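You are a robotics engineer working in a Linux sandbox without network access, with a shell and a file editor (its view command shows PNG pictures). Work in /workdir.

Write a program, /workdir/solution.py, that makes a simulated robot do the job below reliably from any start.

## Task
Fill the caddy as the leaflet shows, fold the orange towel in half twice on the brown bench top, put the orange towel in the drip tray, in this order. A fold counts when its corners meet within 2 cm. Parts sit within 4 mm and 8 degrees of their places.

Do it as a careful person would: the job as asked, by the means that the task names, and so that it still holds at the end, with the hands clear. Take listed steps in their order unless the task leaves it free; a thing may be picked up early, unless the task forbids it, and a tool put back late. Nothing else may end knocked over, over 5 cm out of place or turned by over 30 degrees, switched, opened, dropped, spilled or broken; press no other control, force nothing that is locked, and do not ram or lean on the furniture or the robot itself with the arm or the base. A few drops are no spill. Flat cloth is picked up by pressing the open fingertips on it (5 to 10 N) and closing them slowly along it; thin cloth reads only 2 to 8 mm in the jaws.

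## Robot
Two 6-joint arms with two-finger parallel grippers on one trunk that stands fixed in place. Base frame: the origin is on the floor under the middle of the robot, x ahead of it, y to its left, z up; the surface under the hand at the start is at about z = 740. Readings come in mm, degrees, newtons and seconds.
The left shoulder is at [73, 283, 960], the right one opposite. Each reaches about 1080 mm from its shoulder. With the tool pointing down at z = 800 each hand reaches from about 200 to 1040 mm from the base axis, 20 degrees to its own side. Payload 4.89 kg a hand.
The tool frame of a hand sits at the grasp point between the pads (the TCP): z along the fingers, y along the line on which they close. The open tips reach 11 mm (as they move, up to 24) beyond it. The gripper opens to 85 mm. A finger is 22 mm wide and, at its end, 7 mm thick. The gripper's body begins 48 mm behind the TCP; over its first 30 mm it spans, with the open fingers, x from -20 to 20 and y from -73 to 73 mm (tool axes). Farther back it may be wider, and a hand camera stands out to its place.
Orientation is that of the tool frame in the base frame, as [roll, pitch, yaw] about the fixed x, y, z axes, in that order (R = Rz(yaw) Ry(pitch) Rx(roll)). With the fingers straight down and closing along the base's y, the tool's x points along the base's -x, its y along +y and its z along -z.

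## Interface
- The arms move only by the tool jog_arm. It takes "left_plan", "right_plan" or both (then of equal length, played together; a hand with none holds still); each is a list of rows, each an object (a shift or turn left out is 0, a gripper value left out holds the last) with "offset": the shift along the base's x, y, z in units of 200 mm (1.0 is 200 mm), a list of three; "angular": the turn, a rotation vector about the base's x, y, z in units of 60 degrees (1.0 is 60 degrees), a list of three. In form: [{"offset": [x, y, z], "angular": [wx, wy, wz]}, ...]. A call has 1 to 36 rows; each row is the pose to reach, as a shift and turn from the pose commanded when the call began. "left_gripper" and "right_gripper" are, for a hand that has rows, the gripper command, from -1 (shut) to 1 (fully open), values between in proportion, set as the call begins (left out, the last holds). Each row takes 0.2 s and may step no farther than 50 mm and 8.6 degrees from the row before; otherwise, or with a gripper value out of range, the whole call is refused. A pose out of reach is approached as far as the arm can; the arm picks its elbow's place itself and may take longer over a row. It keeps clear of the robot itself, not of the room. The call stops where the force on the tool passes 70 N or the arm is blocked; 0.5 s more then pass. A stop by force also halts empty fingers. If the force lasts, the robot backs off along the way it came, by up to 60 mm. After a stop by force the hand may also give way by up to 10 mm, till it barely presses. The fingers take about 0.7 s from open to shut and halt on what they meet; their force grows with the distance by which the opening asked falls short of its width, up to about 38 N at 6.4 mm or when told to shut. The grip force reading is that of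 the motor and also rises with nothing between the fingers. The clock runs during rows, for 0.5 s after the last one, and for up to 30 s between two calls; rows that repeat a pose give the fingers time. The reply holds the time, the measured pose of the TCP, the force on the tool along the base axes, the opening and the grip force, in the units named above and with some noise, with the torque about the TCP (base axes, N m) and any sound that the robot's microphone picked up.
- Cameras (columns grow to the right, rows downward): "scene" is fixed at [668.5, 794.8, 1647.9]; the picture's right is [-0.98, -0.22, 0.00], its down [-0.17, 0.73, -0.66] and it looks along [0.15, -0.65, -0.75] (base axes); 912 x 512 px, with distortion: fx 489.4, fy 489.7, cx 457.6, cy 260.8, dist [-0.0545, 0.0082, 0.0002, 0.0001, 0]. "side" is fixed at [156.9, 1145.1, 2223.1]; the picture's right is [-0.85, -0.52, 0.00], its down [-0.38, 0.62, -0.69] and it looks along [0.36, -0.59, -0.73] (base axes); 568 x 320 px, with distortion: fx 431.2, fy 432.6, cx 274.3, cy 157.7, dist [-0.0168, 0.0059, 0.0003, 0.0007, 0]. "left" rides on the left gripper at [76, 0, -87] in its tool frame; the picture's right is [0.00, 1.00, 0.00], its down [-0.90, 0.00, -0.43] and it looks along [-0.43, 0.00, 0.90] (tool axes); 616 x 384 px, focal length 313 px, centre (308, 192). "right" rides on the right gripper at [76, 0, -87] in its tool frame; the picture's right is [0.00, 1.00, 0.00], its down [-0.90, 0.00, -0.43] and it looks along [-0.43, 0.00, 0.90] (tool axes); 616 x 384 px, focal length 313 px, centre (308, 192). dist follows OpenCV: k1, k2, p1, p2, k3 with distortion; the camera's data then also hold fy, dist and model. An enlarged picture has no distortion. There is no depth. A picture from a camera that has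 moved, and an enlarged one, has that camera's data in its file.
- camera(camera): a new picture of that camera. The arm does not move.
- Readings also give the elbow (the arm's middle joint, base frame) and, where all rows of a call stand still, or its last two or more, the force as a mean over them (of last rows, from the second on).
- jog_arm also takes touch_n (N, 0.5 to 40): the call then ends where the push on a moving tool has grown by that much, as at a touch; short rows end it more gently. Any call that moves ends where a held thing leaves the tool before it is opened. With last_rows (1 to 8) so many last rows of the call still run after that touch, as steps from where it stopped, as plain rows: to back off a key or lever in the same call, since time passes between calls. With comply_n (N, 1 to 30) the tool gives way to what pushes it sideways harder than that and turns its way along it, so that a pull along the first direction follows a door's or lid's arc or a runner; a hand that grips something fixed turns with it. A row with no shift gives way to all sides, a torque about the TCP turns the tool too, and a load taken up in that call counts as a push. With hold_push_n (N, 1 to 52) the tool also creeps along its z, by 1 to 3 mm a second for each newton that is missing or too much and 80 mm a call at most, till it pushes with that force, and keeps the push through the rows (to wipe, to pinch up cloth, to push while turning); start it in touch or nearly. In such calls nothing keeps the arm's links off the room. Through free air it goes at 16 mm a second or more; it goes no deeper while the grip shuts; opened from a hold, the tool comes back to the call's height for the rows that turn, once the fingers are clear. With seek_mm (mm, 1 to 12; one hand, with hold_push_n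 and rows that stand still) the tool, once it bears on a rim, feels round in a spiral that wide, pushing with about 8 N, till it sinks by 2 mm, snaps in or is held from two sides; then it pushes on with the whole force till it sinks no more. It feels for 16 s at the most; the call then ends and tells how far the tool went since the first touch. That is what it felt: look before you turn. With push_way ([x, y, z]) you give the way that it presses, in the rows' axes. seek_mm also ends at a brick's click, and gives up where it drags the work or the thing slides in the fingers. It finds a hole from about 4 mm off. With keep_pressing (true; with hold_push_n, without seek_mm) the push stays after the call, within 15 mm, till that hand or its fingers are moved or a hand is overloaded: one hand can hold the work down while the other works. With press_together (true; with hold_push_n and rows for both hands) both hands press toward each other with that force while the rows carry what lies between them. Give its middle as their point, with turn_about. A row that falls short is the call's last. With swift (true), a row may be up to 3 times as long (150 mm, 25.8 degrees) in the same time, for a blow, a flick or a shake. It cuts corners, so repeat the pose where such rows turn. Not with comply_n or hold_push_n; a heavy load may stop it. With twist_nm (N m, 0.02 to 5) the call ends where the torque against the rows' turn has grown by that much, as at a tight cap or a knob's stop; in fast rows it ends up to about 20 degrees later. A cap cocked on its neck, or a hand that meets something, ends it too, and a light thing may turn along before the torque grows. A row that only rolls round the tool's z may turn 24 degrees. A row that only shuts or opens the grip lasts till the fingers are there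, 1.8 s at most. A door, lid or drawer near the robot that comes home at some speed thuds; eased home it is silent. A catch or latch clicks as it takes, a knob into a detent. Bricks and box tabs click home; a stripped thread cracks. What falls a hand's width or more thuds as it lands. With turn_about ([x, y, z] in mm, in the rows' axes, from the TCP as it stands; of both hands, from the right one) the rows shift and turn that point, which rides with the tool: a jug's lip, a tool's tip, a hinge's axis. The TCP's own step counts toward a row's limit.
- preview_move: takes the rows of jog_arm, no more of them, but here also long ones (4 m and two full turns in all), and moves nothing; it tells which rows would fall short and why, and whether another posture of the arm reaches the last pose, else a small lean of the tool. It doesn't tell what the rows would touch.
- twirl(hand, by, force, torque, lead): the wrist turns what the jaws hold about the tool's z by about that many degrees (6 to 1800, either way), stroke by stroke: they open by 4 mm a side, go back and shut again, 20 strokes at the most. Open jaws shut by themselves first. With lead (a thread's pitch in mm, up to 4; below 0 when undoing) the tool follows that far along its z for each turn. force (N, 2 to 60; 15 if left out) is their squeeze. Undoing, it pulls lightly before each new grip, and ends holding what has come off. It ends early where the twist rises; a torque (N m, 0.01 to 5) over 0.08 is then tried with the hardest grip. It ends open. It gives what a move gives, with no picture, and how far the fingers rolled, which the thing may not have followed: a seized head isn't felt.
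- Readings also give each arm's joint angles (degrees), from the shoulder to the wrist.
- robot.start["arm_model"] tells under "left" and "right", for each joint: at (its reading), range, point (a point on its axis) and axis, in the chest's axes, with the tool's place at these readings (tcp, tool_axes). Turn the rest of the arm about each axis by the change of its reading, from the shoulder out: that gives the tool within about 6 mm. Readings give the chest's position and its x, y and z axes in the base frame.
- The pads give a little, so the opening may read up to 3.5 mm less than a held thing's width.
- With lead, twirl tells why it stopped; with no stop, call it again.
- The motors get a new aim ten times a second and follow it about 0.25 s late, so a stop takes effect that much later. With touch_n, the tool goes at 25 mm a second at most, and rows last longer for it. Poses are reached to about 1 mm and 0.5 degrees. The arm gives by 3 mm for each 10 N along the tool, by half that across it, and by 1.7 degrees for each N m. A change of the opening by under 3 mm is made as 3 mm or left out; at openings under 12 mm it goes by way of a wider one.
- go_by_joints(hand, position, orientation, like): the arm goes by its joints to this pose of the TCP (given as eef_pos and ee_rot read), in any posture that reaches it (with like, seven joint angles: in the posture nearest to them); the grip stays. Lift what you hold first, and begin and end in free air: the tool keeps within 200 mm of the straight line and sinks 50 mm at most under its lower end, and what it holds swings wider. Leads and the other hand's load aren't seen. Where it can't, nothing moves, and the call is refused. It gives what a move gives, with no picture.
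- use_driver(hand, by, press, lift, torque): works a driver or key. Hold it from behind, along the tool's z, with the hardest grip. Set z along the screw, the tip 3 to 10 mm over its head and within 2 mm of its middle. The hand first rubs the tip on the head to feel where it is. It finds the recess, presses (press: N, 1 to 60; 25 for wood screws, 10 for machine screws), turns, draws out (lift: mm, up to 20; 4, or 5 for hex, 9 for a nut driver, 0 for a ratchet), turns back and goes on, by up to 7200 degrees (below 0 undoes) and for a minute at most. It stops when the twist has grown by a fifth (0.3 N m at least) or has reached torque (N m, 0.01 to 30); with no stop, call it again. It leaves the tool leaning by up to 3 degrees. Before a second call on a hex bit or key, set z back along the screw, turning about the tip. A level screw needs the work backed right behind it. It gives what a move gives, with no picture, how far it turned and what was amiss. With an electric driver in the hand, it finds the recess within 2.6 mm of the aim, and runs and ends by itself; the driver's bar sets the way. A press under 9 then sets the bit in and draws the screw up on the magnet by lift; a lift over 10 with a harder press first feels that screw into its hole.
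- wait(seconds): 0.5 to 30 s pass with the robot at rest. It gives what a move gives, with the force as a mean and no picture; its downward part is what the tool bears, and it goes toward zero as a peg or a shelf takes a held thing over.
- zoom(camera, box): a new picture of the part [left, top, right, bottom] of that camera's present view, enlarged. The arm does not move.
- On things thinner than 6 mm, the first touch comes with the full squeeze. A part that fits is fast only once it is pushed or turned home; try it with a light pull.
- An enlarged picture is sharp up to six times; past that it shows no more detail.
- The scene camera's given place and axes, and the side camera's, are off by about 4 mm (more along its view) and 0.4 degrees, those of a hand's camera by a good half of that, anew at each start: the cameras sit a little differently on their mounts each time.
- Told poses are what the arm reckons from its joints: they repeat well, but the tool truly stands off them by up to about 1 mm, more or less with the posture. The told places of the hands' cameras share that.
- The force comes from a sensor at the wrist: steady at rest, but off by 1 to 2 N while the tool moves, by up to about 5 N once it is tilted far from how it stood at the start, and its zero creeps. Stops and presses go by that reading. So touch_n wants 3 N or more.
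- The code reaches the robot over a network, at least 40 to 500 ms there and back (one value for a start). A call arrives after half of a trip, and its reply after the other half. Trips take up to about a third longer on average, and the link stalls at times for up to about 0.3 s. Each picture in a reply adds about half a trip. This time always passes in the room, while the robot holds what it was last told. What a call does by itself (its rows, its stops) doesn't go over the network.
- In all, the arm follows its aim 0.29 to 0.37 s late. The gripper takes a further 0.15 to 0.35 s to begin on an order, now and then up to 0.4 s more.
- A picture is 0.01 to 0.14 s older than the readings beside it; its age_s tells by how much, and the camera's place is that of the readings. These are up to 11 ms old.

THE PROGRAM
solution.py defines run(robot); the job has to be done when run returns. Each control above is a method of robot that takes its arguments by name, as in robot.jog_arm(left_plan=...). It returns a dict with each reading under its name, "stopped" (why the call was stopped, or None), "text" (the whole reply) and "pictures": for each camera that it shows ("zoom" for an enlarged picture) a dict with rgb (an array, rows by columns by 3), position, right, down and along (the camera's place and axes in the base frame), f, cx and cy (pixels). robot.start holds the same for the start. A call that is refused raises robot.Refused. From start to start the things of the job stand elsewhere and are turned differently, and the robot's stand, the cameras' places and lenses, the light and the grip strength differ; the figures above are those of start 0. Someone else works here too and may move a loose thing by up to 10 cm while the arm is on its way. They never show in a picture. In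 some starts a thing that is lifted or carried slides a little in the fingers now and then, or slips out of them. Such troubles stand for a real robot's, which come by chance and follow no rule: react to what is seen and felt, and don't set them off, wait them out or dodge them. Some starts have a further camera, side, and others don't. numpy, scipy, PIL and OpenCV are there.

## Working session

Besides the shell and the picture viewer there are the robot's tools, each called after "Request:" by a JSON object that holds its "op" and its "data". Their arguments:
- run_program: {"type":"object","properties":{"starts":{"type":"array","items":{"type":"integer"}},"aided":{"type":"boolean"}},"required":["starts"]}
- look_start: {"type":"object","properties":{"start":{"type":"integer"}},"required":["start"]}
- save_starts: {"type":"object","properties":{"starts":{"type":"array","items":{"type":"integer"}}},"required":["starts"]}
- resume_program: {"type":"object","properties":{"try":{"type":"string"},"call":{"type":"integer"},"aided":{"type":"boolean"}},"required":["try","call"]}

Start 0 reads:
time: 0.0
left_eef_pos: [644.6, 339.9, 989.0]
left_ee_rot: [-180.0, 0.0, -180.0]
left_contact_force: [0.0, 0.0, 0.0]
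left_ft_torque: [0.0, 0.0, 0.0]
left_gripper_width: 85.2
left_grip_force: 0.0
left_joint angles: [-5.4, 14.7, 0.0, 96.2, 110.9, 90.0, -5.4]
left_elbow: [168.8, 423.1, 1371.1]
right_eef_pos: [613.1, -195.0, 1020.1]
right_ee_rot: [-180.0, 0.1, 179.9]
right_contact_force: [0.0, 0.0, 0.0]
right_ft_torque: [0.0, 0.0, 0.0]
right_gripper_width: 85.2
right_grip_force: 0.1
right_joint angles: [9.2, 14.4, 0.0, 91.9, 106.3, 90.0, 9.3]
right_elbow: [163.1, -396.0, 1372.0]
chest position: [0.0, -0.0, 960.2]
chest axes: [[1.0, -0.0004, 0.0], [0.0004, 1.0, 0.0], [0.0, 0.0, 1.0]]
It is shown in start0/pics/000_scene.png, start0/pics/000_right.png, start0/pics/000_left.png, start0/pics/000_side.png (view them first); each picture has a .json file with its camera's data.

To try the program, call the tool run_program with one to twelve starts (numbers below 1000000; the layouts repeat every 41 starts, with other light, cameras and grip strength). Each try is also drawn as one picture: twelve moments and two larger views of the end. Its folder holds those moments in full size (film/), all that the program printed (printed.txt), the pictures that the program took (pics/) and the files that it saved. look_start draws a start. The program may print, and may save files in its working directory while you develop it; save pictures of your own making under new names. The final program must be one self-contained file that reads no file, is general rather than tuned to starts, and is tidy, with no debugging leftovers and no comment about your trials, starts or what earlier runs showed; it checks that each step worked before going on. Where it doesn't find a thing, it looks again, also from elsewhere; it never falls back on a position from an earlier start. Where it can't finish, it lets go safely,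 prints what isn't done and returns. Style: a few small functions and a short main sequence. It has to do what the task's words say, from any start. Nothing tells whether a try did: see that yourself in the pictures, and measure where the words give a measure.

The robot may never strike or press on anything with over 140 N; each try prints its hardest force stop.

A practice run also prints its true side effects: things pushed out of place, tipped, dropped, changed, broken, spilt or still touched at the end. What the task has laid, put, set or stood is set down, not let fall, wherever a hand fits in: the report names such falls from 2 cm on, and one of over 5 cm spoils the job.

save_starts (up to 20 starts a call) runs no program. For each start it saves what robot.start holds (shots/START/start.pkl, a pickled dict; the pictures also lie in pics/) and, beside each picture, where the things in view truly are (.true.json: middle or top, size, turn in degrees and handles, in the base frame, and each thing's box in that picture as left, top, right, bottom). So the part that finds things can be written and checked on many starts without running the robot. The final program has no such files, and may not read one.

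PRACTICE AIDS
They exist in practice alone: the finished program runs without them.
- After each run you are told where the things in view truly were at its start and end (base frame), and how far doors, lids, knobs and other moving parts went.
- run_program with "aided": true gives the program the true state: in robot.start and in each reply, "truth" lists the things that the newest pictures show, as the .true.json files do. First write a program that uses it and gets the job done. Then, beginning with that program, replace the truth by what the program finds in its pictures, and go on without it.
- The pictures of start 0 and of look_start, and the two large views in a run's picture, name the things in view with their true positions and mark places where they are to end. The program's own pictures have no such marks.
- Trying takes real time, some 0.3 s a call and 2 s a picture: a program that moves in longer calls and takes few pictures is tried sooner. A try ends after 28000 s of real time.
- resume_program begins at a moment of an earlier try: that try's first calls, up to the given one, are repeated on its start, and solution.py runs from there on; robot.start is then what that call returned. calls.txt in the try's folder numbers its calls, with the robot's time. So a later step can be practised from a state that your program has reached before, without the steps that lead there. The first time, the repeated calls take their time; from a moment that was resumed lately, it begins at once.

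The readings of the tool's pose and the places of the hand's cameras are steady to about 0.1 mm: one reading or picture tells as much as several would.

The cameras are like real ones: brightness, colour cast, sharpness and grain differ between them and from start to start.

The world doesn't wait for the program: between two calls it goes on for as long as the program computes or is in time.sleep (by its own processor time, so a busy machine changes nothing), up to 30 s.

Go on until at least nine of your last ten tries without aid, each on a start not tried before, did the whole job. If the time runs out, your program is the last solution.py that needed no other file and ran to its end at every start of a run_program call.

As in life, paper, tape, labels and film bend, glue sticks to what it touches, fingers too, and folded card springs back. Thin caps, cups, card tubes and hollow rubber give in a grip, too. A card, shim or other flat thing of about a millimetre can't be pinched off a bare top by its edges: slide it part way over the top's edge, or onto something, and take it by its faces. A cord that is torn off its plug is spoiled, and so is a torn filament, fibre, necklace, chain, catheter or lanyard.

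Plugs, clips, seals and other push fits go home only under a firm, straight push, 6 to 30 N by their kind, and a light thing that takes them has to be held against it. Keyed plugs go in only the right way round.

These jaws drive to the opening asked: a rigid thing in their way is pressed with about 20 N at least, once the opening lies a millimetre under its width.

```bash
cd /workdir; ls -laR . | head -100; nproc; free -g; python3 -c "import numpy, scipy, cv2, PIL; print(numpy.__version__, scipy.__version__, cv2.__version__, PIL.__version__)"; python3 --version
```

```text
.:
total 16
drwxr-xr-x  4 agent agent 4096 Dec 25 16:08 .
drwxr-xr-x 22 root  root  4096 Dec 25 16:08 ..
drwxr-xr-x  2 agent agent 4096 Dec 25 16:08 pics
drwxr-xr-x  3 agent agent 4096 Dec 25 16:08 start0

./pics:
total 8
drwxr-xr-x 2 agent agent 4096 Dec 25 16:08 .
drwxr-xr-x 4 agent agent 4096 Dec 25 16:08 ..

./start0:
total 12
drwxr-xr-x 3 agent agent 4096 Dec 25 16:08 .
drwxr-xr-x 4 agent agent 4096 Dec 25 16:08 ..
drwxr-xr-x 2 agent agent 4096 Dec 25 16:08 pics

./start0/pics:
total 1464
drwxr-xr-x 2 agent agent   4096 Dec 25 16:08 .
drwxr-xr-x 3 agent agent   4096 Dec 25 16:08 ..
-rw-r--r-- 1 agent agent    195 Jan  1  1970 000_left.json
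-rw-r--r-- 1 agent agent 284428 Jan  1  1970 000_left.png
-rw-r--r-- 1 agent agent    195 Jan  1  1970 000_right.json
-rw-r--r-- 1 agent agent 256584 Jan  1  1970 000_right.png
-rw-r--r-- 1 agent agent    275 Jan  1  1970 000_scene.json
-rw-r--r-- 1 agent agent 649507 Jan  1  1970 000_scene.png
-rw-r--r-- 1 agent agent    275 Jan  1  1970 000_side.json
-rw-r--r-- 1 agent agent 277174 Jan  1  1970 000_side.png
2
               total        used        free      shared  buff/cache   available
Mem:               3           0           3           0           0           3
Swap:              0           0           0
2.3.5 1.16.1 4.12.0 12.3.0
Python 3.13.15
```

View /workdir/start0/pics/000_scene.png

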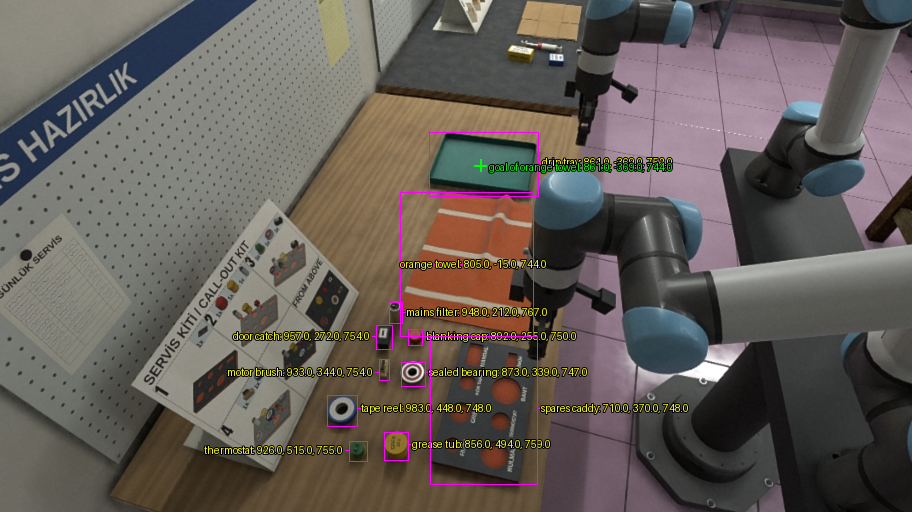

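View /workdir/start0/pics/000_right.png

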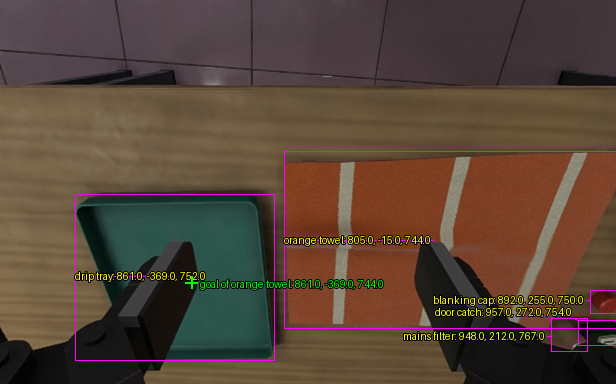

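View /workdir/start0/pics/000_left.png

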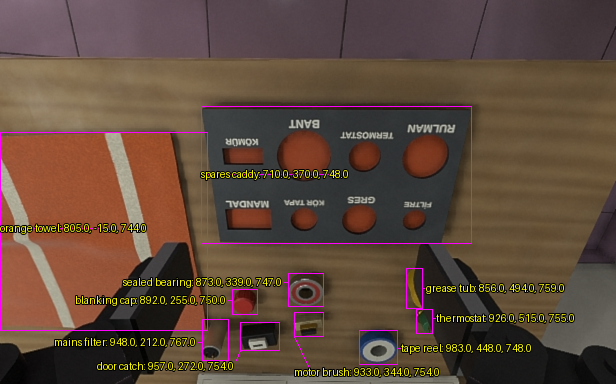

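View /workdir/start0/pics/000_side.png

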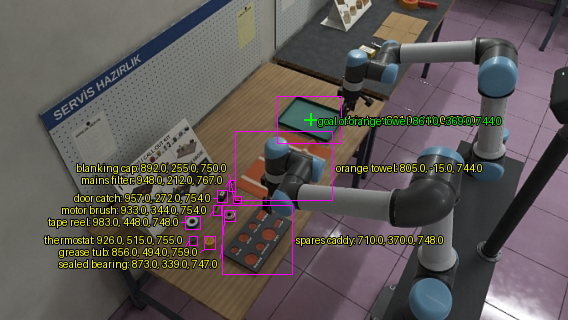

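Request:
{"op": "save_starts", "data": {"starts": [0,1,2,3,4,5,6,7,8,9,10,11,12,13,14,15,16,17,18,19]}}

```text
shots/0: start.pkl, pics/000_scene.true.json, pics/000_right.true.json, pics/000_left.true.json, pics/000_side.true.json
shots/1: start.pkl, pics/000_scene.true.json, pics/000_right.true.json, pics/000_left.true.json, pics/000_side.true.json
shots/2: start.pkl, pics/000_scene.true.json, pics/000_right.true.json, pics/000_left.true.json, pics/000_side.true.json
shots/3: start.pkl, pics/000_scene.true.json, pics/000_right.true.json, pics/000_left.true.json, pics/000_side.true.json
shots/4: start.pkl, pics/000_scene.true.json, pics/000_right.true.json, pics/000_left.true.json, pics/000_side.true.json
shots/5: start.pkl, pics/000_scene.true.json, pics/000_right.true.json, pics/000_left.true.json, pics/000_side.true.json
shots/6: start.pkl, pics/000_scene.true.json, pics/000_right.true.json, pics/000_left.true.json, pics/000_side.true.json
shots/7: start.pkl, pics/000_scene.true.json, pics/000_right.true.json, pics/000_left.true.json, pics/000_side.true.json
shots/8: start.pkl, pics/000_scene.true.json, pics/000_right.true.json, pics/000_left.true.json, pics/000_side.true.json
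shots/9: start.pkl, pics/000_scene.true.json, pics/000_right.true.json, pics/000_left.true.json, pics/000_side.true.json
shots/10: start.pkl, pics/000_scene.true.json, pics/000_right.true.json, pics/000_left.true.json, pics/000_side.true.json
shots/11: start.pkl, pics/000_scene.true.json, pics/000_right.true.json, pics/000_left.true.json, pics/000_side.true.json
shots/12: start.pkl, pics/000_scene.true.json, pics/000_right.true.json, pics/000_left.true.json, pics/000_side.true.json
shots/13: start.pkl, pics/000_scene.true.json, pics/000_right.true.json, pics/000_left.true.json, pics/000_side.true.json
shots/14: start.pkl, pics/000_scene.true.json, pics/000_right.true.json, pics/000_left.true.json, pics/000_side.true.json
shots/15: start.pkl, pics/000_scene.true.json, pics/000_right.true.json, pics/000_left.true.json, pics/000_side.true.json
shots/16: start.pkl, pics/000_scene.true.json, pics/000_right.true.json, pics/000_left.true.json, pics/000_side.true.json
shots/17: start.pkl, pics/000_scene.true.json, pics/000_right.true.json, pics/000_left.true.json, pics/000_side.true.json
shots/18: start.pkl, pics/000_scene.true.json, pics/000_right.true.json, pics/000_left.true.json, pics/000_side.true.json
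shots/19: start.pkl, pics/000_scene.true.json, pics/000_right.true.json, pics/000_left.true.json, pics/000_side.true.json
```

```bash
cd /workdir; cat start0/pics/*.json; ls -R shots | head -40
```

```text
{"position": [569.3, 339.5, 1075.8], "right": [0.0003, 1.0, -0.0001], "down": [0.9026, -0.0002, 0.4304], "along": [0.4304, -0.0003, -0.9026], "f": 313.4, "cx": 308.0, "cy": 192.0, "age_s": 0.122}{"position": [537.7, -195.1, 1107.6], "right": [0.0022, 1.0, -0.0001], "down": [0.9021, -0.0019, 0.4314], "along": [0.4314, -0.001, -0.9021], "f": 313.4, "cx": 308.0, "cy": 192.0, "age_s": 0.108}{"position": [668.5, 794.8, 1647.9], "right": [-0.9754, -0.2205, 0.0], "down": [-0.1651, 0.7304, -0.6627], "along": [0.1461, -0.6464, -0.7489], "f": 489.4, "cx": 457.6, "cy": 260.8, "fy": 489.7, "dist": [-0.0545, 0.0082, 0.0002, 0.0001, 0], "model": "radial", "age_s": 0.121}{"position": [156.9, 1145.1, 2223.1], "right": [-0.8549, -0.5188, 0.0], "down": [-0.3774, 0.622, -0.6861], "along": [0.3559, -0.5866, -0.7275], "f": 431.2, "cx": 274.3, "cy": 157.7, "fy": 432.6, "dist": [-0.0168, 0.0059, 0.0003, 0.0007, 0], "model": "radial", "age_s": 0.107}shots:
0
1
10
11
12
13
14
15
16
17
18
19
2
3
4
5
6
7
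8
9

shots/0:
pics
start.pkl

shots/0/pics:
000_left.json
000_left.png
000_left.true.json
000_right.json
000_right.png
000_right.true.json
000_scene.json
000_scene.png
000_scene.true.json
000_side.json
000_side.png
000_side.true.json
```

Request:
{"op": "save_starts", "data": {"starts": [20,21,22,23,24,25,26,27,28,29]}}

```text
shots/20: start.pkl, pics/000_scene.true.json, pics/000_right.true.json, pics/000_left.true.json, pics/000_side.true.json
shots/21: start.pkl, pics/000_scene.true.json, pics/000_right.true.json, pics/000_left.true.json, pics/000_side.true.json
shots/22: start.pkl, pics/000_scene.true.json, pics/000_right.true.json, pics/000_left.true.json, pics/000_side.true.json
shots/23: start.pkl, pics/000_scene.true.json, pics/000_right.true.json, pics/000_left.true.json, pics/000_side.true.json
shots/24: start.pkl, pics/000_scene.true.json, pics/000_right.true.json, pics/000_left.true.json, pics/000_side.true.json
shots/25: start.pkl, pics/000_scene.true.json, pics/000_right.true.json, pics/000_left.true.json, pics/000_side.true.json
shots/26: start.pkl, pics/000_scene.true.json, pics/000_right.true.json, pics/000_left.true.json, pics/000_side.true.json
shots/27: start.pkl, pics/000_scene.true.json, pics/000_right.true.json, pics/000_left.true.json, pics/000_side.true.json
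shots/28: start.pkl, pics/000_scene.true.json, pics/000_right.true.json, pics/000_left.true.json, pics/000_side.true.json
shots/29: start.pkl, pics/000_scene.true.json, pics/000_right.true.json, pics/000_left.true.json, pics/000_side.true.json
```

```bash
cd /workdir; cat shots/0/pics/000_scene.true.json; echo; python3 -c "
import pickle
s=pickle.load(open('shots/0/start.pkl','rb'))
for k,v in s.items():
    if k=='pictures':
        for c,p in v.items(): print(c,{a:(b.shape if a=='rgb' else b) for a,b in p.items()})
    else: print(k,':',v)
"
```

```text
{"time_s": 0.0, "things": [{"name": "mains filter", "centre": [948.0, 212.0, 767.0], "size": [25.0, 25.0, 54.0], "yaw": -92.0, "tilt": 0, "foot_top_z": [740.0, 794.0], "box": [389, 302, 402, 323]}, {"name": "grease tub", "centre": [856.0, 494.0, 759.0], "size": [41.0, 41.0, 37.0], "yaw": -75.0, "tilt": 0, "foot_top_z": [740.0, 777.0], "box": [384, 432, 408, 460]}, {"name": "blanking cap", "centre": [892.0, 255.0, 750.0], "size": [29.0, 29.0, 20.0], "yaw": -63.0, "tilt": 0, "foot_top_z": [740.0, 760.0], "box": [408, 329, 422, 345]}, {"name": "door catch", "centre": [957.0, 272.0, 754.0], "size": [50.0, 26.0, 28.0], "yaw": -80.0, "tilt": 0, "foot_top_z": [740.0, 768.0], "box": [376, 325, 392, 349]}, {"name": "sealed bearing", "centre": [873.0, 339.0, 747.0], "size": [47.0, 47.0, 14.0], "yaw": -87.0, "tilt": 0, "foot_top_z": [740.0, 754.0], "box": [401, 362, 425, 386]}, {"name": "thermostat", "centre": [926.0, 515.0, 755.0], "size": [32.0, 32.0, 30.0], "yaw": -87.0, "tilt": 0, "foot_top_z": [740.0, 770.0], "box": [349, 441, 367, 461]}, {"name": "tape reel", "centre": [983.0, 448.0, 748.0], "size": [55.0, 55.0, 17.0], "yaw": -86.0, "tilt": 0, "foot_top_z": [740.0, 757.0], "box": [327, 395, 357, 426]}, {"name": "motor brush",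 "centre": [933.0, 344.0, 754.0], "size": [40.0, 16.0, 28.0], "yaw": -79.0, "tilt": 0, "foot_top_z": [740.0, 768.0], "box": [379, 359, 389, 380]}, {"name": "orange towel", "centre": [805.0, -15.0, 744.0], "corners": [[671.0, -225.0, 743.0], [944.0, -225.0, 743.0], [953.0, 192.0, 743.0], [657.0, 194.0, 744.0]], "top_z": 769.0, "own_corners": [[671.0, -225.0, 743.0], [944.0, -225.0, 743.0], [953.0, 192.0, 743.0], [657.0, 194.0, 744.0]], "lies_open": 0.99, "box": [400, 192, 533, 336]}, {"name": "brown bench top", "top": [960.0, 0.0, 740.0], "size": [1380.0, 730.0], "yaw": -90.0}, {"name": "drip", "top": [861.0, -369.0, 744.0], "size": [224.0, 284.0], "yaw": -89.0}, {"name": "spares caddy", "centre": [710.0, 370.0, 748.0], "size": [270.0, 160.0, 16.0], "yaw": -90.0, "tilt": 0, "foot_top_z": [740.0, 756.0], "box": [430, 336, 537, 484]}, {"name": "drip tray", "centre": [861.0, -369.0, 752.0], "size": [230.0, 290.0, 25.0], "yaw": -89.0, "tilt": 0, "foot_top_z": [740.0, 765.0], "box": [429, 132, 538, 196]}]}
stopped : None
text : time: 0.0
left_eef_pos: [644.6, 339.9, 989.0]
left_ee_rot: [-180.0, 0.0, -180.0]
left_contact_force: [0.0, 0.0, 0.0]
left_ft_torque: [0.0, 0.0, 0.0]
left_gripper_width: 85.2
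left_grip_force: 0.0
left_joint angles: [-5.4, 14.7, 0.0, 96.2, 110.9, 90.0, -5.4]
left_elbow: [168.8, 423.1, 1371.1]
right_eef_pos: [613.1, -195.0, 1020.1]
right_ee_rot: [-180.0, 0.1, 179.9]
right_contact_force: [0.0, 0.0, 0.0]
right_ft_torque: [0.0, 0.0, 0.0]
right_gripper_width: 85.2
right_grip_force: 0.1
right_joint angles: [9.2, 14.4, 0.0, 91.9, 106.3, 90.0, 9.3]
right_elbow: [163.1, -396.0, 1372.0]
chest position: [0.0, -0.0, 960.2]
chest axes: [[1.0, -0.0004, 0.0], [0.0004, 1.0, 0.0], [0.0, 0.0, 1.0]]
time : 0.0
left_eef_pos : [644.6, 339.9, 989.0]
left_ee_rot : [-180.0, 0.0, -180.0]
left_contact_force : [0.0, 0.0, 0.0]
left_ft_torque : [0.0, 0.0, 0.0]
left_gripper_width : 85.2
left_grip_force : 0.0
left_joint angles : [-5.4, 14.7, 0.0, 96.2, 110.9, 90.0, -5.4]
left_elbow : [168.8, 423.1, 1371.1]
right_eef_pos : [613.1, -195.0, 1020.1]
right_ee_rot : [-180.0, 0.1, 179.9]
right_contact_force : [0.0, 0.0, 0.0]
right_ft_torque : [0.0, 0.0, 0.0]
right_gripper_width : 85.2
right_grip_force : 0.1
right_joint angles : [9.2, 14.4, 0.0, 91.9, 106.3, 90.0, 9.3]
right_elbow : [163.1, -396.0, 1372.0]
chest position : [0.0, -0.0, 960.2]
chest axes : [[1.0, -0.0004, 0.0], [0.0004, 1.0, 0.0], [0.0, 0.0, 1.0]]
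scene {'position': array([ 668.5,  794.8, 1647.9]), 'right': array([-0.9754, -0.2205,  0.    ]), 'down': array([-0.1651,  0.7304, -0.6627]), 'along': array([ 0.1461, -0.6464, -0.7489]), 'f': 489.4, 'cx': 457.6, 'cy': 260.8, 'fy': 489.7, 'dist': array([-0.0545,  0.0082,  0.0002,  0.0001,  0.    ]), 'model': 'radial', 'age_s': 0.121, 'rgb': (512, 912, 3)}
right {'position': array([ 537.7, -195.1, 1107.6]), 'right': array([ 2.2e-03,  1.0e+00, -1.0e-04]), 'down': array([ 0.9021, -0.0019,  0.4314]), 'along': array([ 0.4314, -0.001 , -0.9021]), 'f': 313.4, 'cx': 308.0, 'cy': 192.0, 'age_s': 0.108, 'rgb': (384, 616, 3)}
left {'position': array([ 569.3,  339.5, 1075.8]), 'right': array([ 3.e-04,  1.e+00, -1.e-04]), 'down': array([ 9.026e-01, -2.000e-04,  4.304e-01]), 'along': array([ 4.304e-01, -3.000e-04, -9.026e-01]), 'f': 313.4, 'cx': 308.0, 'cy': 192.0, 'age_s': 0.122, 'rgb': (384, 616, 3)}
side {'position': array([ 156.9, 1145.1, 2223.1]), 'right': array([-0.8549, -0.5188,  0.    ]), 'down': array([-0.3774,  0.622 , -0.6861]), 'along': array([ 0.3559, -0.5866, -0.7275]), 'f': 431.2, 'cx': 274.3, 'cy': 157.7, 'fy': 432.6, 'dist': array([-0.0168,  0.0059,  0.0003,  0.0007,  0.    ]), 'model': 'radial', 'age_s': 0.107, 'rgb': (320, 568, 3)}
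arm_model : {'left': {'at': [-5.36, 14.75, 0.0, 96.18, 110.95, 89.98, -5.36], 'range': [[-170.0, 170.0], [-95.0, 112.0], [0.0, 0.0], [2.0, 164.0], [-66.0, 273.0], [-170.0, 170.0], [-175.0, 175.0]], 'point': [[60.0, 420.0, 0.0], [72.9, 282.6, 0.0], [72.9, 282.6, 0.0], [168.4, 423.1, 411.0], [532.9, 457.3, 271.0], [544.8, 330.9, 271.0], [644.4, 340.2, 171.0]], 'axis': [[0.0, 0.0, -1.0], [-0.0934, 0.9956, 0.0], [0.0, 0.0, 0.0], [-0.0934, 0.9956, 0.0], [0.0934, -0.9956, 0.0], [0.9956, 0.0934, 0.0003], [-0.0004, 0.0003, 1.0]], 'slides': [False, False, False, False, False, False, False], 'tcp': [644.4, 340.1, 29.0], 'tool_axes': [[-1.0, 0.0, -0.0004], [0.0, 1.0, -0.0003], [0.0004, -0.0003, -1.0]]}, 'right': {'at': [9.19, 14.36, 0.0, 91.87, 106.31, 90.03, 9.29], 'range': [[-170.0, 170.0], [-95.0, 112.0], [0.0, 0.0], [2.0, 164.0], [-66.0, 273.0], [-170.0, 170.0], [-175.0, 175.0]], 'point': [[60.0, -420.0, 0.0], [38.0, -283.8, 0.0], [38.0, -283.8, 0.0], [163.0, -396.3, 411.7], [534.5, -336.2, 302.1], [514.2, -210.8, 302.1], [613.1, -194.9, 202.2]], 'axis': [[0.0, 0.0, 1.0], [-0.1597, 0.9872, 0.0], [0.0, 0.0, 0.0], [-0.1597, 0.9872, 0.0], [0.1597, -0.9872, 0.0], [-0.9872, -0.1597, -0.0013], [0.0014, -0.0002, -1.0]], 'slides': [False, False, False, False, False, False, False], 'tcp': [613.3, -194.9, 60.2], 'tool_axes': [[-1.0, 0.0018, -0.0014], [0.0018, 1.0, -0.0002], [0.0014, -0.0002, -1.0]]}}
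```

```bash
cd /workdir; mkdir -p dev; cat > dev/summ.py <<'E'
import json,glob,pickle,os
for s in sorted(int(d) for d in os.listdir('shots')):
    T={}
    for f in glob.glob(f'shots/{s}/pics/*.true.json'):
        for t in json.load(open(f))['things']: T[t['name']]=t
    st=pickle.load(open(f'shots/{s}/start.pkl','rb'))
    print('==',s,list(st['pictures']),st['left_eef_pos'],st['right_eef_pos'],st['pictures']['scene']['position'],st['pictures']['scene']['rgb'].shape,st['pictures']['left']['rgb'].shape,st['pictures']['left']['f'],st['chest position'])
    for n,t in sorted(T.items()):
        print('   ',n,t.get('centre',t.get('top')),t.get('size'),t.get('yaw'),t.get('corners',''),t.get('top_z',''),t.get('lies_open',''))
E
python3 dev/summ.py | head -200
```

```text
== 0 ['scene', 'right', 'left', 'side'] [644.6, 339.9, 989.0] [613.1, -195.0, 1020.1] [ 668.5  794.8 1647.9] (512, 912, 3) (384, 616, 3) 313.4 [0.0, -0.0, 960.2]
    blanking cap [892.0, 255.0, 750.0] [29.0, 29.0, 20.0] -63.0   
    brown bench top [960.0, 0.0, 740.0] [1380.0, 730.0] -90.0   
    door catch [957.0, 272.0, 754.0] [50.0, 26.0, 28.0] -80.0   
    drip [861.0, -369.0, 744.0] [224.0, 284.0] -89.0   
    drip tray [861.0, -369.0, 752.0] [230.0, 290.0, 25.0] -89.0   
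    grease tub [856.0, 494.0, 759.0] [41.0, 41.0, 37.0] -75.0   
    mains filter [948.0, 212.0, 767.0] [25.0, 25.0, 54.0] -92.0   
    motor brush [933.0, 344.0, 754.0] [40.0, 16.0, 28.0] -79.0   
    orange towel [805.0, -15.0, 744.0] None None [[671.0, -225.0, 743.0], [944.0, -225.0, 743.0], [953.0, 192.0, 743.0], [657.0, 194.0, 744.0]] 769.0 0.99
    sealed bearing [873.0, 339.0, 747.0] [47.0, 47.0, 14.0] -87.0   
    spares caddy [710.0, 370.0, 748.0] [270.0, 160.0, 16.0] -90.0   
    tape reel [983.0, 448.0, 748.0] [55.0, 55.0, 17.0] -86.0   
    thermostat [926.0, 515.0, 755.0] [32.0, 32.0, 30.0] -87.0   
== 1 ['scene', 'right', 'left', 'side'] [535.4, 325.3, 1068.2] [546.3, -124.3, 1053.9] [ 123.3 1046.3 2270.5] (512, 912, 3) (384, 616, 3) 313.4 [0.0, -0.0, 960.0]
    blanking cap [845.0, 256.0, 750.0] [29.0, 29.0, 20.0] -83.0   
    brown bench top [960.0, 0.0, 740.0] [1380.0, 730.0] -90.0   
    door catch [908.0, 266.0, 754.0] [50.0, 26.0, 28.0] -79.0   
    drip [833.0, -435.0, 744.0] [224.0, 284.0] -81.0   
    grease tub [833.0, 486.0, 759.0] [41.0, 41.0, 37.0] -71.0   
    mains filter [962.0, 286.0, 767.0] [25.0, 25.0, 54.0] -71.0   
    motor brush [856.0, 420.0, 754.0] [40.0, 16.0, 28.0] -67.0   
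    orange towel [805.0, -15.0, 744.0] None None [[671.0, -225.0, 743.0], [944.0, -225.0, 743.0], [953.0, 192.0, 743.0], [657.0, 194.0, 744.0]] 769.0 0.99
    sealed bearing [844.0, 347.0, 747.0] [47.0, 47.0, 14.0] -106.0   
    spares caddy [710.0, 370.0, 748.0] [270.0, 160.0, 16.0] -90.0   
    tape reel [942.0, 373.0, 748.0] [55.0, 55.0, 17.0] -64.0   
    thermostat [976.0, 494.0, 755.0] [32.0, 32.0, 30.0] -86.0   
== 2 ['scene', 'right', 'left', 'side'] [605.5, 355.8, 988.8] [666.6, -180.0, 996.7] [ 563.   884.1 1459.7] (512, 912, 3) (384, 616, 3) 313.4 [-0.0, 0.0, 959.9]
    blanking cap [942.0, 262.0, 750.0] [29.0, 29.0, 20.0] -57.0   
    brown bench top [960.0, 0.0, 740.0] [1380.0, 730.0] -90.0   
    door catch [1003.0, 261.0, 754.0] [50.0, 26.0, 28.0] -66.0   
    drip [850.0, -425.0, 744.0] [224.0, 284.0] -69.0   
    drip tray [850.0, -425.0, 752.0] [230.0, 290.0, 25.0] -69.0   
    grease tub [856.0, 482.0, 759.0] [41.0, 41.0, 37.0] -77.0   
    mains filter [871.0, 218.0, 767.0] [25.0, 25.0, 54.0] -57.0   
    motor brush [896.0, 409.0, 754.0] [40.0, 16.0, 28.0] -99.0   
    orange towel [805.0, -15.0, 744.0] None None [[671.0, -225.0, 743.0], [944.0, -225.0, 743.0], [953.0, 192.0, 743.0], [657.0, 194.0, 744.0]] 769.0 0.99
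    sealed bearing [852.0, 337.0, 747.0] [47.0, 47.0, 14.0] -75.0   
    spares caddy [710.0, 370.0, 748.0] [270.0, 160.0, 16.0] -90.0   
    tape reel [931.0, 340.0, 748.0] [55.0, 55.0, 17.0] -81.0   
    thermostat [1011.0, 439.0, 755.0] [32.0, 32.0, 30.0] -83.0   
== 3 ['scene', 'right', 'left', 'side'] [550.1, 261.8, 1080.4] [624.5, -210.1, 1015.9] [ 549.   607.1 1806.4] (512, 912, 3) (384, 616, 3) 313.4 [0.1, -0.0, 960.2]
    blanking cap [872.0, 220.0, 750.0] [29.0, 29.0, 20.0] -103.0   
    brown bench top [960.0, 0.0, 740.0] [1380.0, 730.0] -90.0   
    door catch [935.0, 240.0, 754.0] [50.0, 26.0, 28.0] -97.0   
    drip [890.0, -392.0, 744.0] [224.0, 284.0] -112.0   
    drip tray [890.0, -392.0, 752.0] [230.0, 290.0, 25.0] -112.0   
    grease tub [875.0, 498.0, 759.0] [41.0, 41.0, 37.0] -72.0   
    mains filter [1014.0, 225.0, 767.0] [25.0, 25.0, 54.0] -74.0   
    motor brush [843.0, 426.0, 754.0] [40.0, 16.0, 28.0] -60.0   
    orange towel [805.0, -15.0, 744.0] None None [[671.0, -225.0, 743.0], [944.0, -225.0, 743.0], [953.0, 192.0, 743.0], [657.0, 194.0, 744.0]] 769.0 0.99
    sealed bearing [849.0, 332.0, 747.0] [47.0, 47.0, 14.0] -89.0   
    spares caddy [710.0, 370.0, 748.0] [270.0, 160.0, 16.0] -90.0   
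    tape reel [951.0, 389.0, 748.0] [55.0, 55.0, 17.0] -46.0   
    thermostat [1054.0, 509.0, 755.0] [32.0, 32.0, 30.0] -103.0   
== 4 ['scene', 'right', 'left', 'side'] [564.0, 349.6, 1003.6] [542.8, -140.5, 1044.0] [ 249.7  624.5 2048.6] (512, 912, 3) (384, 616, 3) 313.4 [0.0, 0.1, 960.1]
    blanking cap [866.0, 253.0, 750.0] [29.0, 29.0, 20.0] -61.0   
    brown bench top [960.0, 0.0, 740.0] [1380.0, 730.0] -90.0   
    door catch [966.0, 295.0, 754.0] [50.0, 26.0, 28.0] -83.0   
    drip [890.0, -401.0, 744.0] [224.0, 284.0] -64.0   
    grease tub [864.0, 482.0, 759.0] [41.0, 41.0, 37.0] -101.0   
    mains filter [936.0, 238.0, 767.0] [25.0, 25.0, 54.0] -91.0   
    motor brush [873.0, 420.0, 754.0] [40.0, 16.0, 28.0] -85.0   
    orange towel [805.0, -15.0, 744.0] None None [[671.0, -225.0, 743.0], [944.0, -225.0, 743.0], [953.0, 192.0, 743.0], [657.0, 194.0, 744.0]] 769.0 0.99
    sealed bearing [841.0, 338.0, 747.0] [47.0, 47.0, 14.0] -80.0   
    spares caddy [710.0, 370.0, 748.0] [270.0, 160.0, 16.0] -90.0   
    tape reel [945.0, 386.0, 748.0] [55.0, 55.0, 17.0] -63.0   
    thermostat [924.0, 496.0, 755.0] [32.0, 32.0, 30.0] -91.0   
== 5 ['scene', 'right', 'left', 'side'] [665.8, 424.9, 1031.5] [599.3, -130.6, 1034.5] [ 406.5  845.4 2041.8] (512, 912, 3) (384, 616, 3) 313.4 [-0.1, 0.1, 960.0]
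    blanking cap [860.0, 266.0, 750.0] [29.0, 29.0, 20.0] -93.0   
    brown bench top [960.0, 0.0, 740.0] [1380.0, 730.0] -90.0   
    door catch [922.0, 270.0, 754.0] [50.0, 26.0, 28.0] -82.0   
    drip [795.0, -433.0, 744.0] [224.0, 284.0] -85.0   
    grease tub [861.0, 507.0, 759.0] [41.0, 41.0, 37.0] -48.0   
    mains filter [983.0, 272.0, 767.0] [25.0, 25.0, 54.0] -94.0   
    motor brush [848.0, 437.0, 754.0] [40.0, 16.0, 28.0] -63.0   
    orange towel [805.0, -15.0, 744.0] None None [[671.0, -225.0, 743.0], [944.0, -225.0, 743.0], [953.0, 192.0, 743.0], [657.0, 194.0, 744.0]] 769.0 0.99
    sealed bearing [847.0, 341.0, 747.0] [47.0, 47.0, 14.0] -90.0   
    spares caddy [710.0, 370.0, 748.0] [270.0, 160.0, 16.0] -90.0   
    tape reel [966.0, 465.0, 748.0] [55.0, 55.0, 17.0] -58.0   
    thermostat [1039.0, 511.0, 755.0] [32.0, 32.0, 30.0] -98.0   
== 6 ['scene', 'right', 'left', 'side'] [637.8, 380.4, 1078.6] [574.6, -179.9, 1066.3] [ 359.4  859.8 1989.2] (512, 912, 3) (384, 616, 3) 313.4 [-0.0, -0.0, 960.0]
    blanking cap [855.0, 265.0, 750.0] [29.0, 29.0, 20.0] -56.0   
    brown bench top [960.0, 0.0, 740.0] [1380.0, 730.0] -90.0   
    door catch [961.0, 319.0, 754.0] [50.0, 26.0, 28.0] -106.0   
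    drip [768.0, -381.0, 744.0] [224.0, 284.0] -96.0   
    drip tray [768.0, -381.0, 752.0] [230.0, 290.0, 25.0] -96.0   
    grease tub [858.0, 524.0, 759.0] [41.0, 41.0, 37.0] -100.0   
    mains filter [953.0, 240.0, 767.0] [25.0, 25.0, 54.0] -86.0   
    motor brush [897.0, 368.0, 754.0] [40.0, 16.0, 28.0] -87.0   
    orange towel [805.0, -15.0, 744.0] None None [[671.0, -225.0, 743.0], [944.0, -225.0, 743.0], [953.0, 192.0, 743.0], [657.0, 194.0, 744.0]] 769.0 0.99
    sealed bearing [844.0, 357.0, 747.0] [47.0, 47.0, 14.0] -83.0   
    spares caddy [710.0, 370.0, 748.0] [270.0, 160.0, 16.0] -90.0   
    tape reel [919.0, 437.0, 748.0] [55.0, 55.0, 17.0] -85.0   
    thermostat [937.0, 534.0, 755.0] [32.0, 32.0, 30.0] -95.0   
== 7 ['scene', 'right', 'left', 'side'] [624.7, 315.8, 1035.4] [550.7, -103.9, 1082.1] [ 441.6 -701.2 1694.4] (512, 912, 3) (384, 616, 3) 313.4 [0.0, 0.1, 960.0]
    blanking cap [845.0, 227.0, 750.0] [29.0, 29.0, 20.0] -70.0   
    brown bench top [960.0, 0.0, 740.0] [1380.0, 730.0] -90.0   
    door catch [953.0, 292.0, 754.0] [50.0, 26.0, 28.0] -86.0   
    drip [836.0, -435.0, 744.0] [224.0, 284.0] -82.0   
    grease tub [854.0, 529.0, 759.0] [41.0, 41.0, 37.0] -89.0   
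    mains filter [905.0, 233.0, 767.0] [25.0, 25.0, 54.0] -71.0   
    motor brush [854.0, 428.0, 754.0] [40.0, 16.0, 28.0] -88.0   
    orange towel [805.0, -15.0, 744.0] None None [[671.0, -225.0, 743.0], [944.0, -225.0, 743.0], [953.0, 192.0, 743.0], [657.0, 194.0, 744.0]] 769.0 0.99
    sealed bearing [847.0, 354.0, 747.0] [47.0, 47.0, 14.0] -82.0   
    spares caddy [710.0, 370.0, 748.0] [270.0, 160.0, 16.0] -90.0   
    tape reel [930.0, 427.0, 748.0] [55.0, 55.0, 17.0] -77.0   
    thermostat [998.0, 525.0, 755.0] [32.0, 32.0, 30.0] -108.0   
== 8 ['scene', 'right', 'left', 'side'] [578.6, 418.7, 1037.1] [580.4, -199.5, 982.4] [ 496.6 1140.6 1760.2] (512, 912, 3) (384, 616, 3) 313.4 [0.0, 0.2, 960.0]
    blanking cap [878.0, 275.0, 750.0] [29.0, 29.0, 20.0] -87.0   
    brown bench top [960.0, 0.0, 740.0] [1380.0, 730.0] -90.0   
    door catch [932.0, 298.0, 754.0] [50.0, 26.0, 28.0] -79.0   
    drip [796.0, -415.0, 744.0] [224.0, 284.0] -97.0   
    drip tray [796.0, -415.0, 752.0] [230.0, 290.0, 25.0] -97.0   
    grease tub [868.0, 522.0, 759.0] [41.0, 41.0, 37.0] -56.0   
    mains filter [976.0, 219.0, 767.0] [25.0, 25.0, 54.0] -106.0   
    motor brush [852.0, 450.0, 754.0] [40.0, 16.0, 28.0] -103.0   
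    orange towel [805.0, -15.0, 744.0] None None [[671.0, -225.0, 743.0], [944.0, -225.0, 743.0], [953.0, 192.0, 743.0], [657.0, 194.0, 744.0]] 769.0 0.99
    sealed bearing [854.0, 355.0, 747.0] [47.0, 47.0, 14.0] -85.0   
    spares caddy [710.0, 370.0, 748.0] [270.0, 160.0, 16.0] -90.0   
    tape reel [934.0, 428.0, 748.0] [55.0, 55.0, 17.0] -99.0   
    thermostat [1024.0, 514.0, 755.0] [32.0, 32.0, 30.0] -110.0   
== 9 ['scene', 'right', 'left', 'side'] [700.9, 375.4, 1044.8] [586.7, -157.7, 1060.4] [ 564.2 1215.2 2223.6] (512, 912, 3) (384, 616, 3) 313.4 [-0.1, -0.0, 960.0]
    blanking cap [834.0, 274.0, 750.0] [29.0, 29.0, 20.0] -89.0   
    brown bench top [960.0, 0.0, 740.0] [1380.0, 730.0] -90.0   
    door catch [921.0, 302.0, 754.0] [50.0, 26.0, 28.0] -110.0   
    drip [820.0, -398.0, 744.0] [224.0, 284.0] -79.0   
    grease tub [878.0, 500.0, 759.0] [41.0, 41.0, 37.0] -78.0   
    mains filter [967.0, 231.0, 767.0] [25.0, 25.0, 54.0] -54.0   
    motor brush [835.0, 410.0, 754.0] [40.0, 16.0, 28.0] -71.0   
    orange towel [805.0, -15.0, 744.0] None None [[671.0, -225.0, 743.0], [944.0, -225.0, 743.0], [953.0, 192.0, 743.0], [657.0, 194.0, 744.0]] 769.0 0.99
    sealed bearing [857.0, 334.0, 747.0] [47.0, 47.0, 14.0] -85.0   
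    spares caddy [710.0, 370.0, 748.0] [270.0, 160.0, 16.0] -90.0   
    tape reel [948.0, 384.0, 748.0] [55.0, 55.0, 17.0] -107.0   
    thermostat [954.0, 514.0, 755.0] [32.0, 32.0, 30.0] -97.0   
== 10 ['scene', 'right', 'left', 'side'] [584.3, 350.7, 1059.4] [568.3, -185.0, 1051.2] [ 292.6 -803.4 2011.5] (512, 912, 3) (384, 616, 3) 313.4 [0.1, 0.1, 959.9]
    blanking cap [841.0, 268.0, 750.0] [29.0, 29.0, 20.0] -47.0   
    brown bench top [960.0, 0.0, 740.0] [1380.0, 730.0] -90.0   
    door catch [930.0, 289.0, 754.0] [50.0, 26.0, 28.0] -72.0   
    drip [780.0, -415.0, 744.0] [224.0, 284.0] -104.0   
    drip tray [780.0, -415.0, 752.0] [230.0, 290.0, 25.0] -104.0   
    grease tub [836.0, 541.0, 759.0] [41.0, 41.0, 37.0] -84.0   
    mains filter [848.0, 215.0, 767.0] [25.0, 25.0, 54.0] -83.0   
    motor brush [866.0, 446.0, 754.0] [40.0, 16.0, 28.0] -81.0   
    orange towel [805.0, -15.0, 744.0] None None [[671.0, -225.0, 743.0], [944.0, -225.0, 743.0], [953.0, 192.0, 743.0], [657.0, 194.0, 744.0]] 769.0 0.99
    sealed bearing [862.0, 356.0, 747.0] [47.0, 47.0, 14.0] -80.0   
    spares caddy [710.0, 370.0, 748.0] [270.0, 160.0, 16.0] -90.0   
    tape reel [936.0, 386.0, 748.0] [55.0, 55.0, 17.0] -85.0   
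    thermostat [1025.0, 510.0, 755.0] [32.0, 32.0, 30.0] -77.0   
== 11 ['scene', 'right', 'left', 'side'] [606.3, 304.0, 997.8] [584.8, -196.3, 1056.8] [ 129.7  530.  2054. ] (512, 912, 3) (384, 616, 3) 313.4 [0.0, -0.1, 960.0]
    blanking cap [852.0, 268.0, 750.0] [29.0, 29.0, 20.0] -107.0   
    brown bench top [960.0, 0.0, 740.0] [1380.0, 730.0] -90.0   
    door catch [996.0, 236.0, 754.0] [50.0, 26.0, 28.0] -105.0   
    drip [857.0, -420.0, 744.0] [224.0, 284.0] -76.0   
    grease tub [873.0, 541.0, 759.0] [41.0, 41.0, 37.0] -91.0   
    mains filter [926.0, 250.0, 767.0] [25.0, 25.0, 54.0] -71.0   
    motor brush [873.0, 468.0, 754.0] [40.0, 16.0, 28.0] -57.0   
    orange towel [805.0, -15.0, 744.0] None None [[671.0, -225.0, 743.0], [944.0, -225.0, 743.0], [953.0, 192.0, 743.0], [657.0, 194.0, 744.0]] 769.0 0.99
    sealed bearing [837.0, 348.0, 747.0] [47.0, 47.0, 14.0] -96.0   
    spares caddy [710.0, 370.0, 748.0] [270.0, 160.0, 16.0] -90.0   
    tape reel [984.0, 371.0, 748.0] [55.0, 55.0, 17.0] -74.0   
    thermostat [930.0, 487.0, 755.0] [32.0, 32.0, 30.0] -86.0   
== 12 ['scene', 'right', 'left', 'side'] [657.8, 433.1, 1052.0] [648.1, -162.1, 1035.8] [1174.9  756.9 1531.7] (512, 912, 3) (384, 616, 3) 313.4 [0.1, 0.1, 960.1]
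    blanking cap [845.0, 281.0, 750.0] [29.0, 29.0, 20.0] -83.0   
    brown bench top [960.0, 0.0, 740.0] [1380.0, 730.0] -90.0   
    door catch [937.0, 321.0, 754.0] [50.0, 26.0, 28.0] -82.0   
    drip [898.0, -391.0, 744.0] [224.0, 284.0] -77.0   
    drip tray [898.0, -391.0, 752.0] [230.0, 290.0, 25.0] -77.0   
    grease tub [850.0, 507.0, 759.0] [41.0, 41.0, 37.0] -89.0   
    mains filter [935.0, 248.0, 767.0] [25.0, 25.0, 54.0] -50.0   
    motor brush [840.0, 449.0, 754.0] [40.0, 16.0, 28.0] -99.0   
    orange towel [805.0, -15.0, 744.0] None None [[671.0, -225.0, 743.0], [944.0, -225.0, 743.0], [953.0, 192.0, 743.0], [657.0, 194.0, 744.0]] 769.0 0.99
    sealed bearing [843.0, 349.0, 747.0] [47.0, 47.0, 14.0] -67.0   
    spares caddy [710.0, 370.0, 748.0] [270.0, 160.0, 16.0] -90.0   
    tape reel [989.0, 395.0, 748.0] [55.0, 55.0, 17.0] -101.0   
    thermostat [1050.0, 487.0, 755.0] [32.0, 32.0, 30.0] -91.0   
== 13 ['scene', 'right', 'left', 'side'] [611.8, 443.5, 1008.5] [540.6, -148.0, 1050.8] [ 507.3 -737.4 1618.1] (512, 912, 3) (384, 616, 3) 313.4 [0.1, -0.1, 960.0]
    blanking cap [848.0, 233.0, 750.0] [29.0, 29.0, 20.0] -74.0   
    brown bench top [960.0, 0.0, 740.0] [1380.0, 730.0] -90.0   
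    door catch [902.0, 346.0, 754.0] [50.0, 26.0, 28.0] -75.0   
    drip [783.0, -401.0, 744.0] [224.0, 284.0] -78.0   
    grease tub [871.0, 525.0, 759.0] [41.0, 41.0, 37.0] -106.0   
    mains filter [913.0, 262.0, 767.0] [25.0, 25.0, 54.0] -87.0   
    motor brush [867.0, 439.0, 754.0] [40.0, 16.0, 28.0] -102.0   
    orange towel [805.0, -15.0, 744.0] None None [[671.0, -225.0, 743.0], [944.0, -225.0, 743.0], [953.0, 192.0, 743.0], [657.0, 194.0, 744.0]] 769.0 0.99
    sealed bearing [841.0, 348.0, 747.0] [47.0, 47.0, 14.0] -82.0   
    spares caddy [710.0, 370.0, 748.0] [270.0, 160.0, 16.0] -90.0   
    tape reel [971.0, 369.0, 748.0] [55.0, 55.0, 17.0] -74.0   
    thermostat [955.0, 501.0, 755.0] [32.0, 32.0, 30.0] -69.0   
== 14 ['scene', 'right', 'left', 'side'] [351.3, 661.5, 1059.1] [528.6, -186.7, 1083.3] [ 485.7  946.1 1634.3] (512, 912, 3) (384, 616, 3) 313.4 [-0.0, -0.1, 960.0]
    blanking cap [839.0, 258.0, 750.0] [29.0, 29.0, 20.0] -81.0   
    brown bench top [960.0, 0.0, 740.0] [1380.0, 730.0] -90.0   
    door catch [953.0, 302.0, 754.0] [50.0, 26.0, 28.0] -105.0   
    drip [767.0, -426.0, 744.0] [224.0, 284.0] -96.0   
    grease tub [844.0, 528.0, 759.0] [41.0, 41.0, 37.0] -60.0   
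    mains filter [890.0, 216.0, 767.0] [25.0, 25.0, 54.0] -82.0   
    motor brush [866.0, 419.0, 754.0] [40.0, 16.0, 28.0] -95.0   
    orange towel [805.0, -15.0, 744.0] None None [[671.0, -225.0, 743.0], [945.0, -224.0, 743.0], [953.0, 193.0, 743.0], [657.0, 195.0, 744.0]] 769.0 0.99
    sealed bearing [858.0, 339.0, 747.0] [47.0, 47.0, 14.0] -76.0   
    tape reel [953.0, 375.0, 748.0] [55.0, 55.0, 17.0] -84.0   Traceback (most recent call last):
  File "/workdir/dev/summ.py", line 9, in <module>
    print('   ',n,t.get('centre',t.get('top')),t.get('size'),t.get('yaw'),t.get('corners',''),t.get('top_z',''),t.get('lies_open',''))
    ~~~~~^^^^^^^^^^^^^^^^^^^^^^^^^^^^^^^^^^^^^^^^^^^^^^^^^^^^^^^^^^^^^^^^^^^^^^^^^^^^^^^^^^^^^^^^^^^^^^^^^^^^^^^^^^^^^^^^^^^^^^^^^^^^^
BrokenPipeError: [Errno 32] Broken pipe
```

```bash
cd /workdir; cat > dev/mont.py <<'E'
import sys,pickle,numpy as np,cv2
def mont(ims,cols,w=None):
    if w is None: w=max(i.shape[1] for i in ims)
    ims=[cv2.resize(i,(w,int(i.shape[0]*w/i.shape[1])),interpolation=cv2.INTER_AREA) if i.shape[1]!=w else i for i in ims]
    h=max(i.shape[0] for i in ims)
    rows=(len(ims)+cols-1)//cols
    M=np.zeros((rows*h,cols*w,3),np.uint8)
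    for k,i in enumerate(ims):
        M[k//cols*h:k//cols*h+i.shape[0],k%cols*w:k%cols*w+w]=i
    return M
if __name__=='__main__':
    cam=sys.argv[1]; ss=[int(a) for a in sys.argv[3:]]
    ims=[]
    for s in ss:
        im=pickle.load(open(f'shots/{s}/start.pkl','rb'))['pictures'][cam]['rgb'][:,:,::-1].copy()
        cv2.putText(im,str(s),(5,25),0,0.9,(0,255,255),2); ims.append(im)
    cv2.imwrite(sys.argv[2],mont(ims,2 if cam=='scene' else 3))
E
mkdir -p v; python3 dev/mont.py scene v/m1.png 0 1 2 3 4 5; python3 dev/mont.py scene v/m2.png 6 7 8 9 10 11
```

```text
(no output)
```

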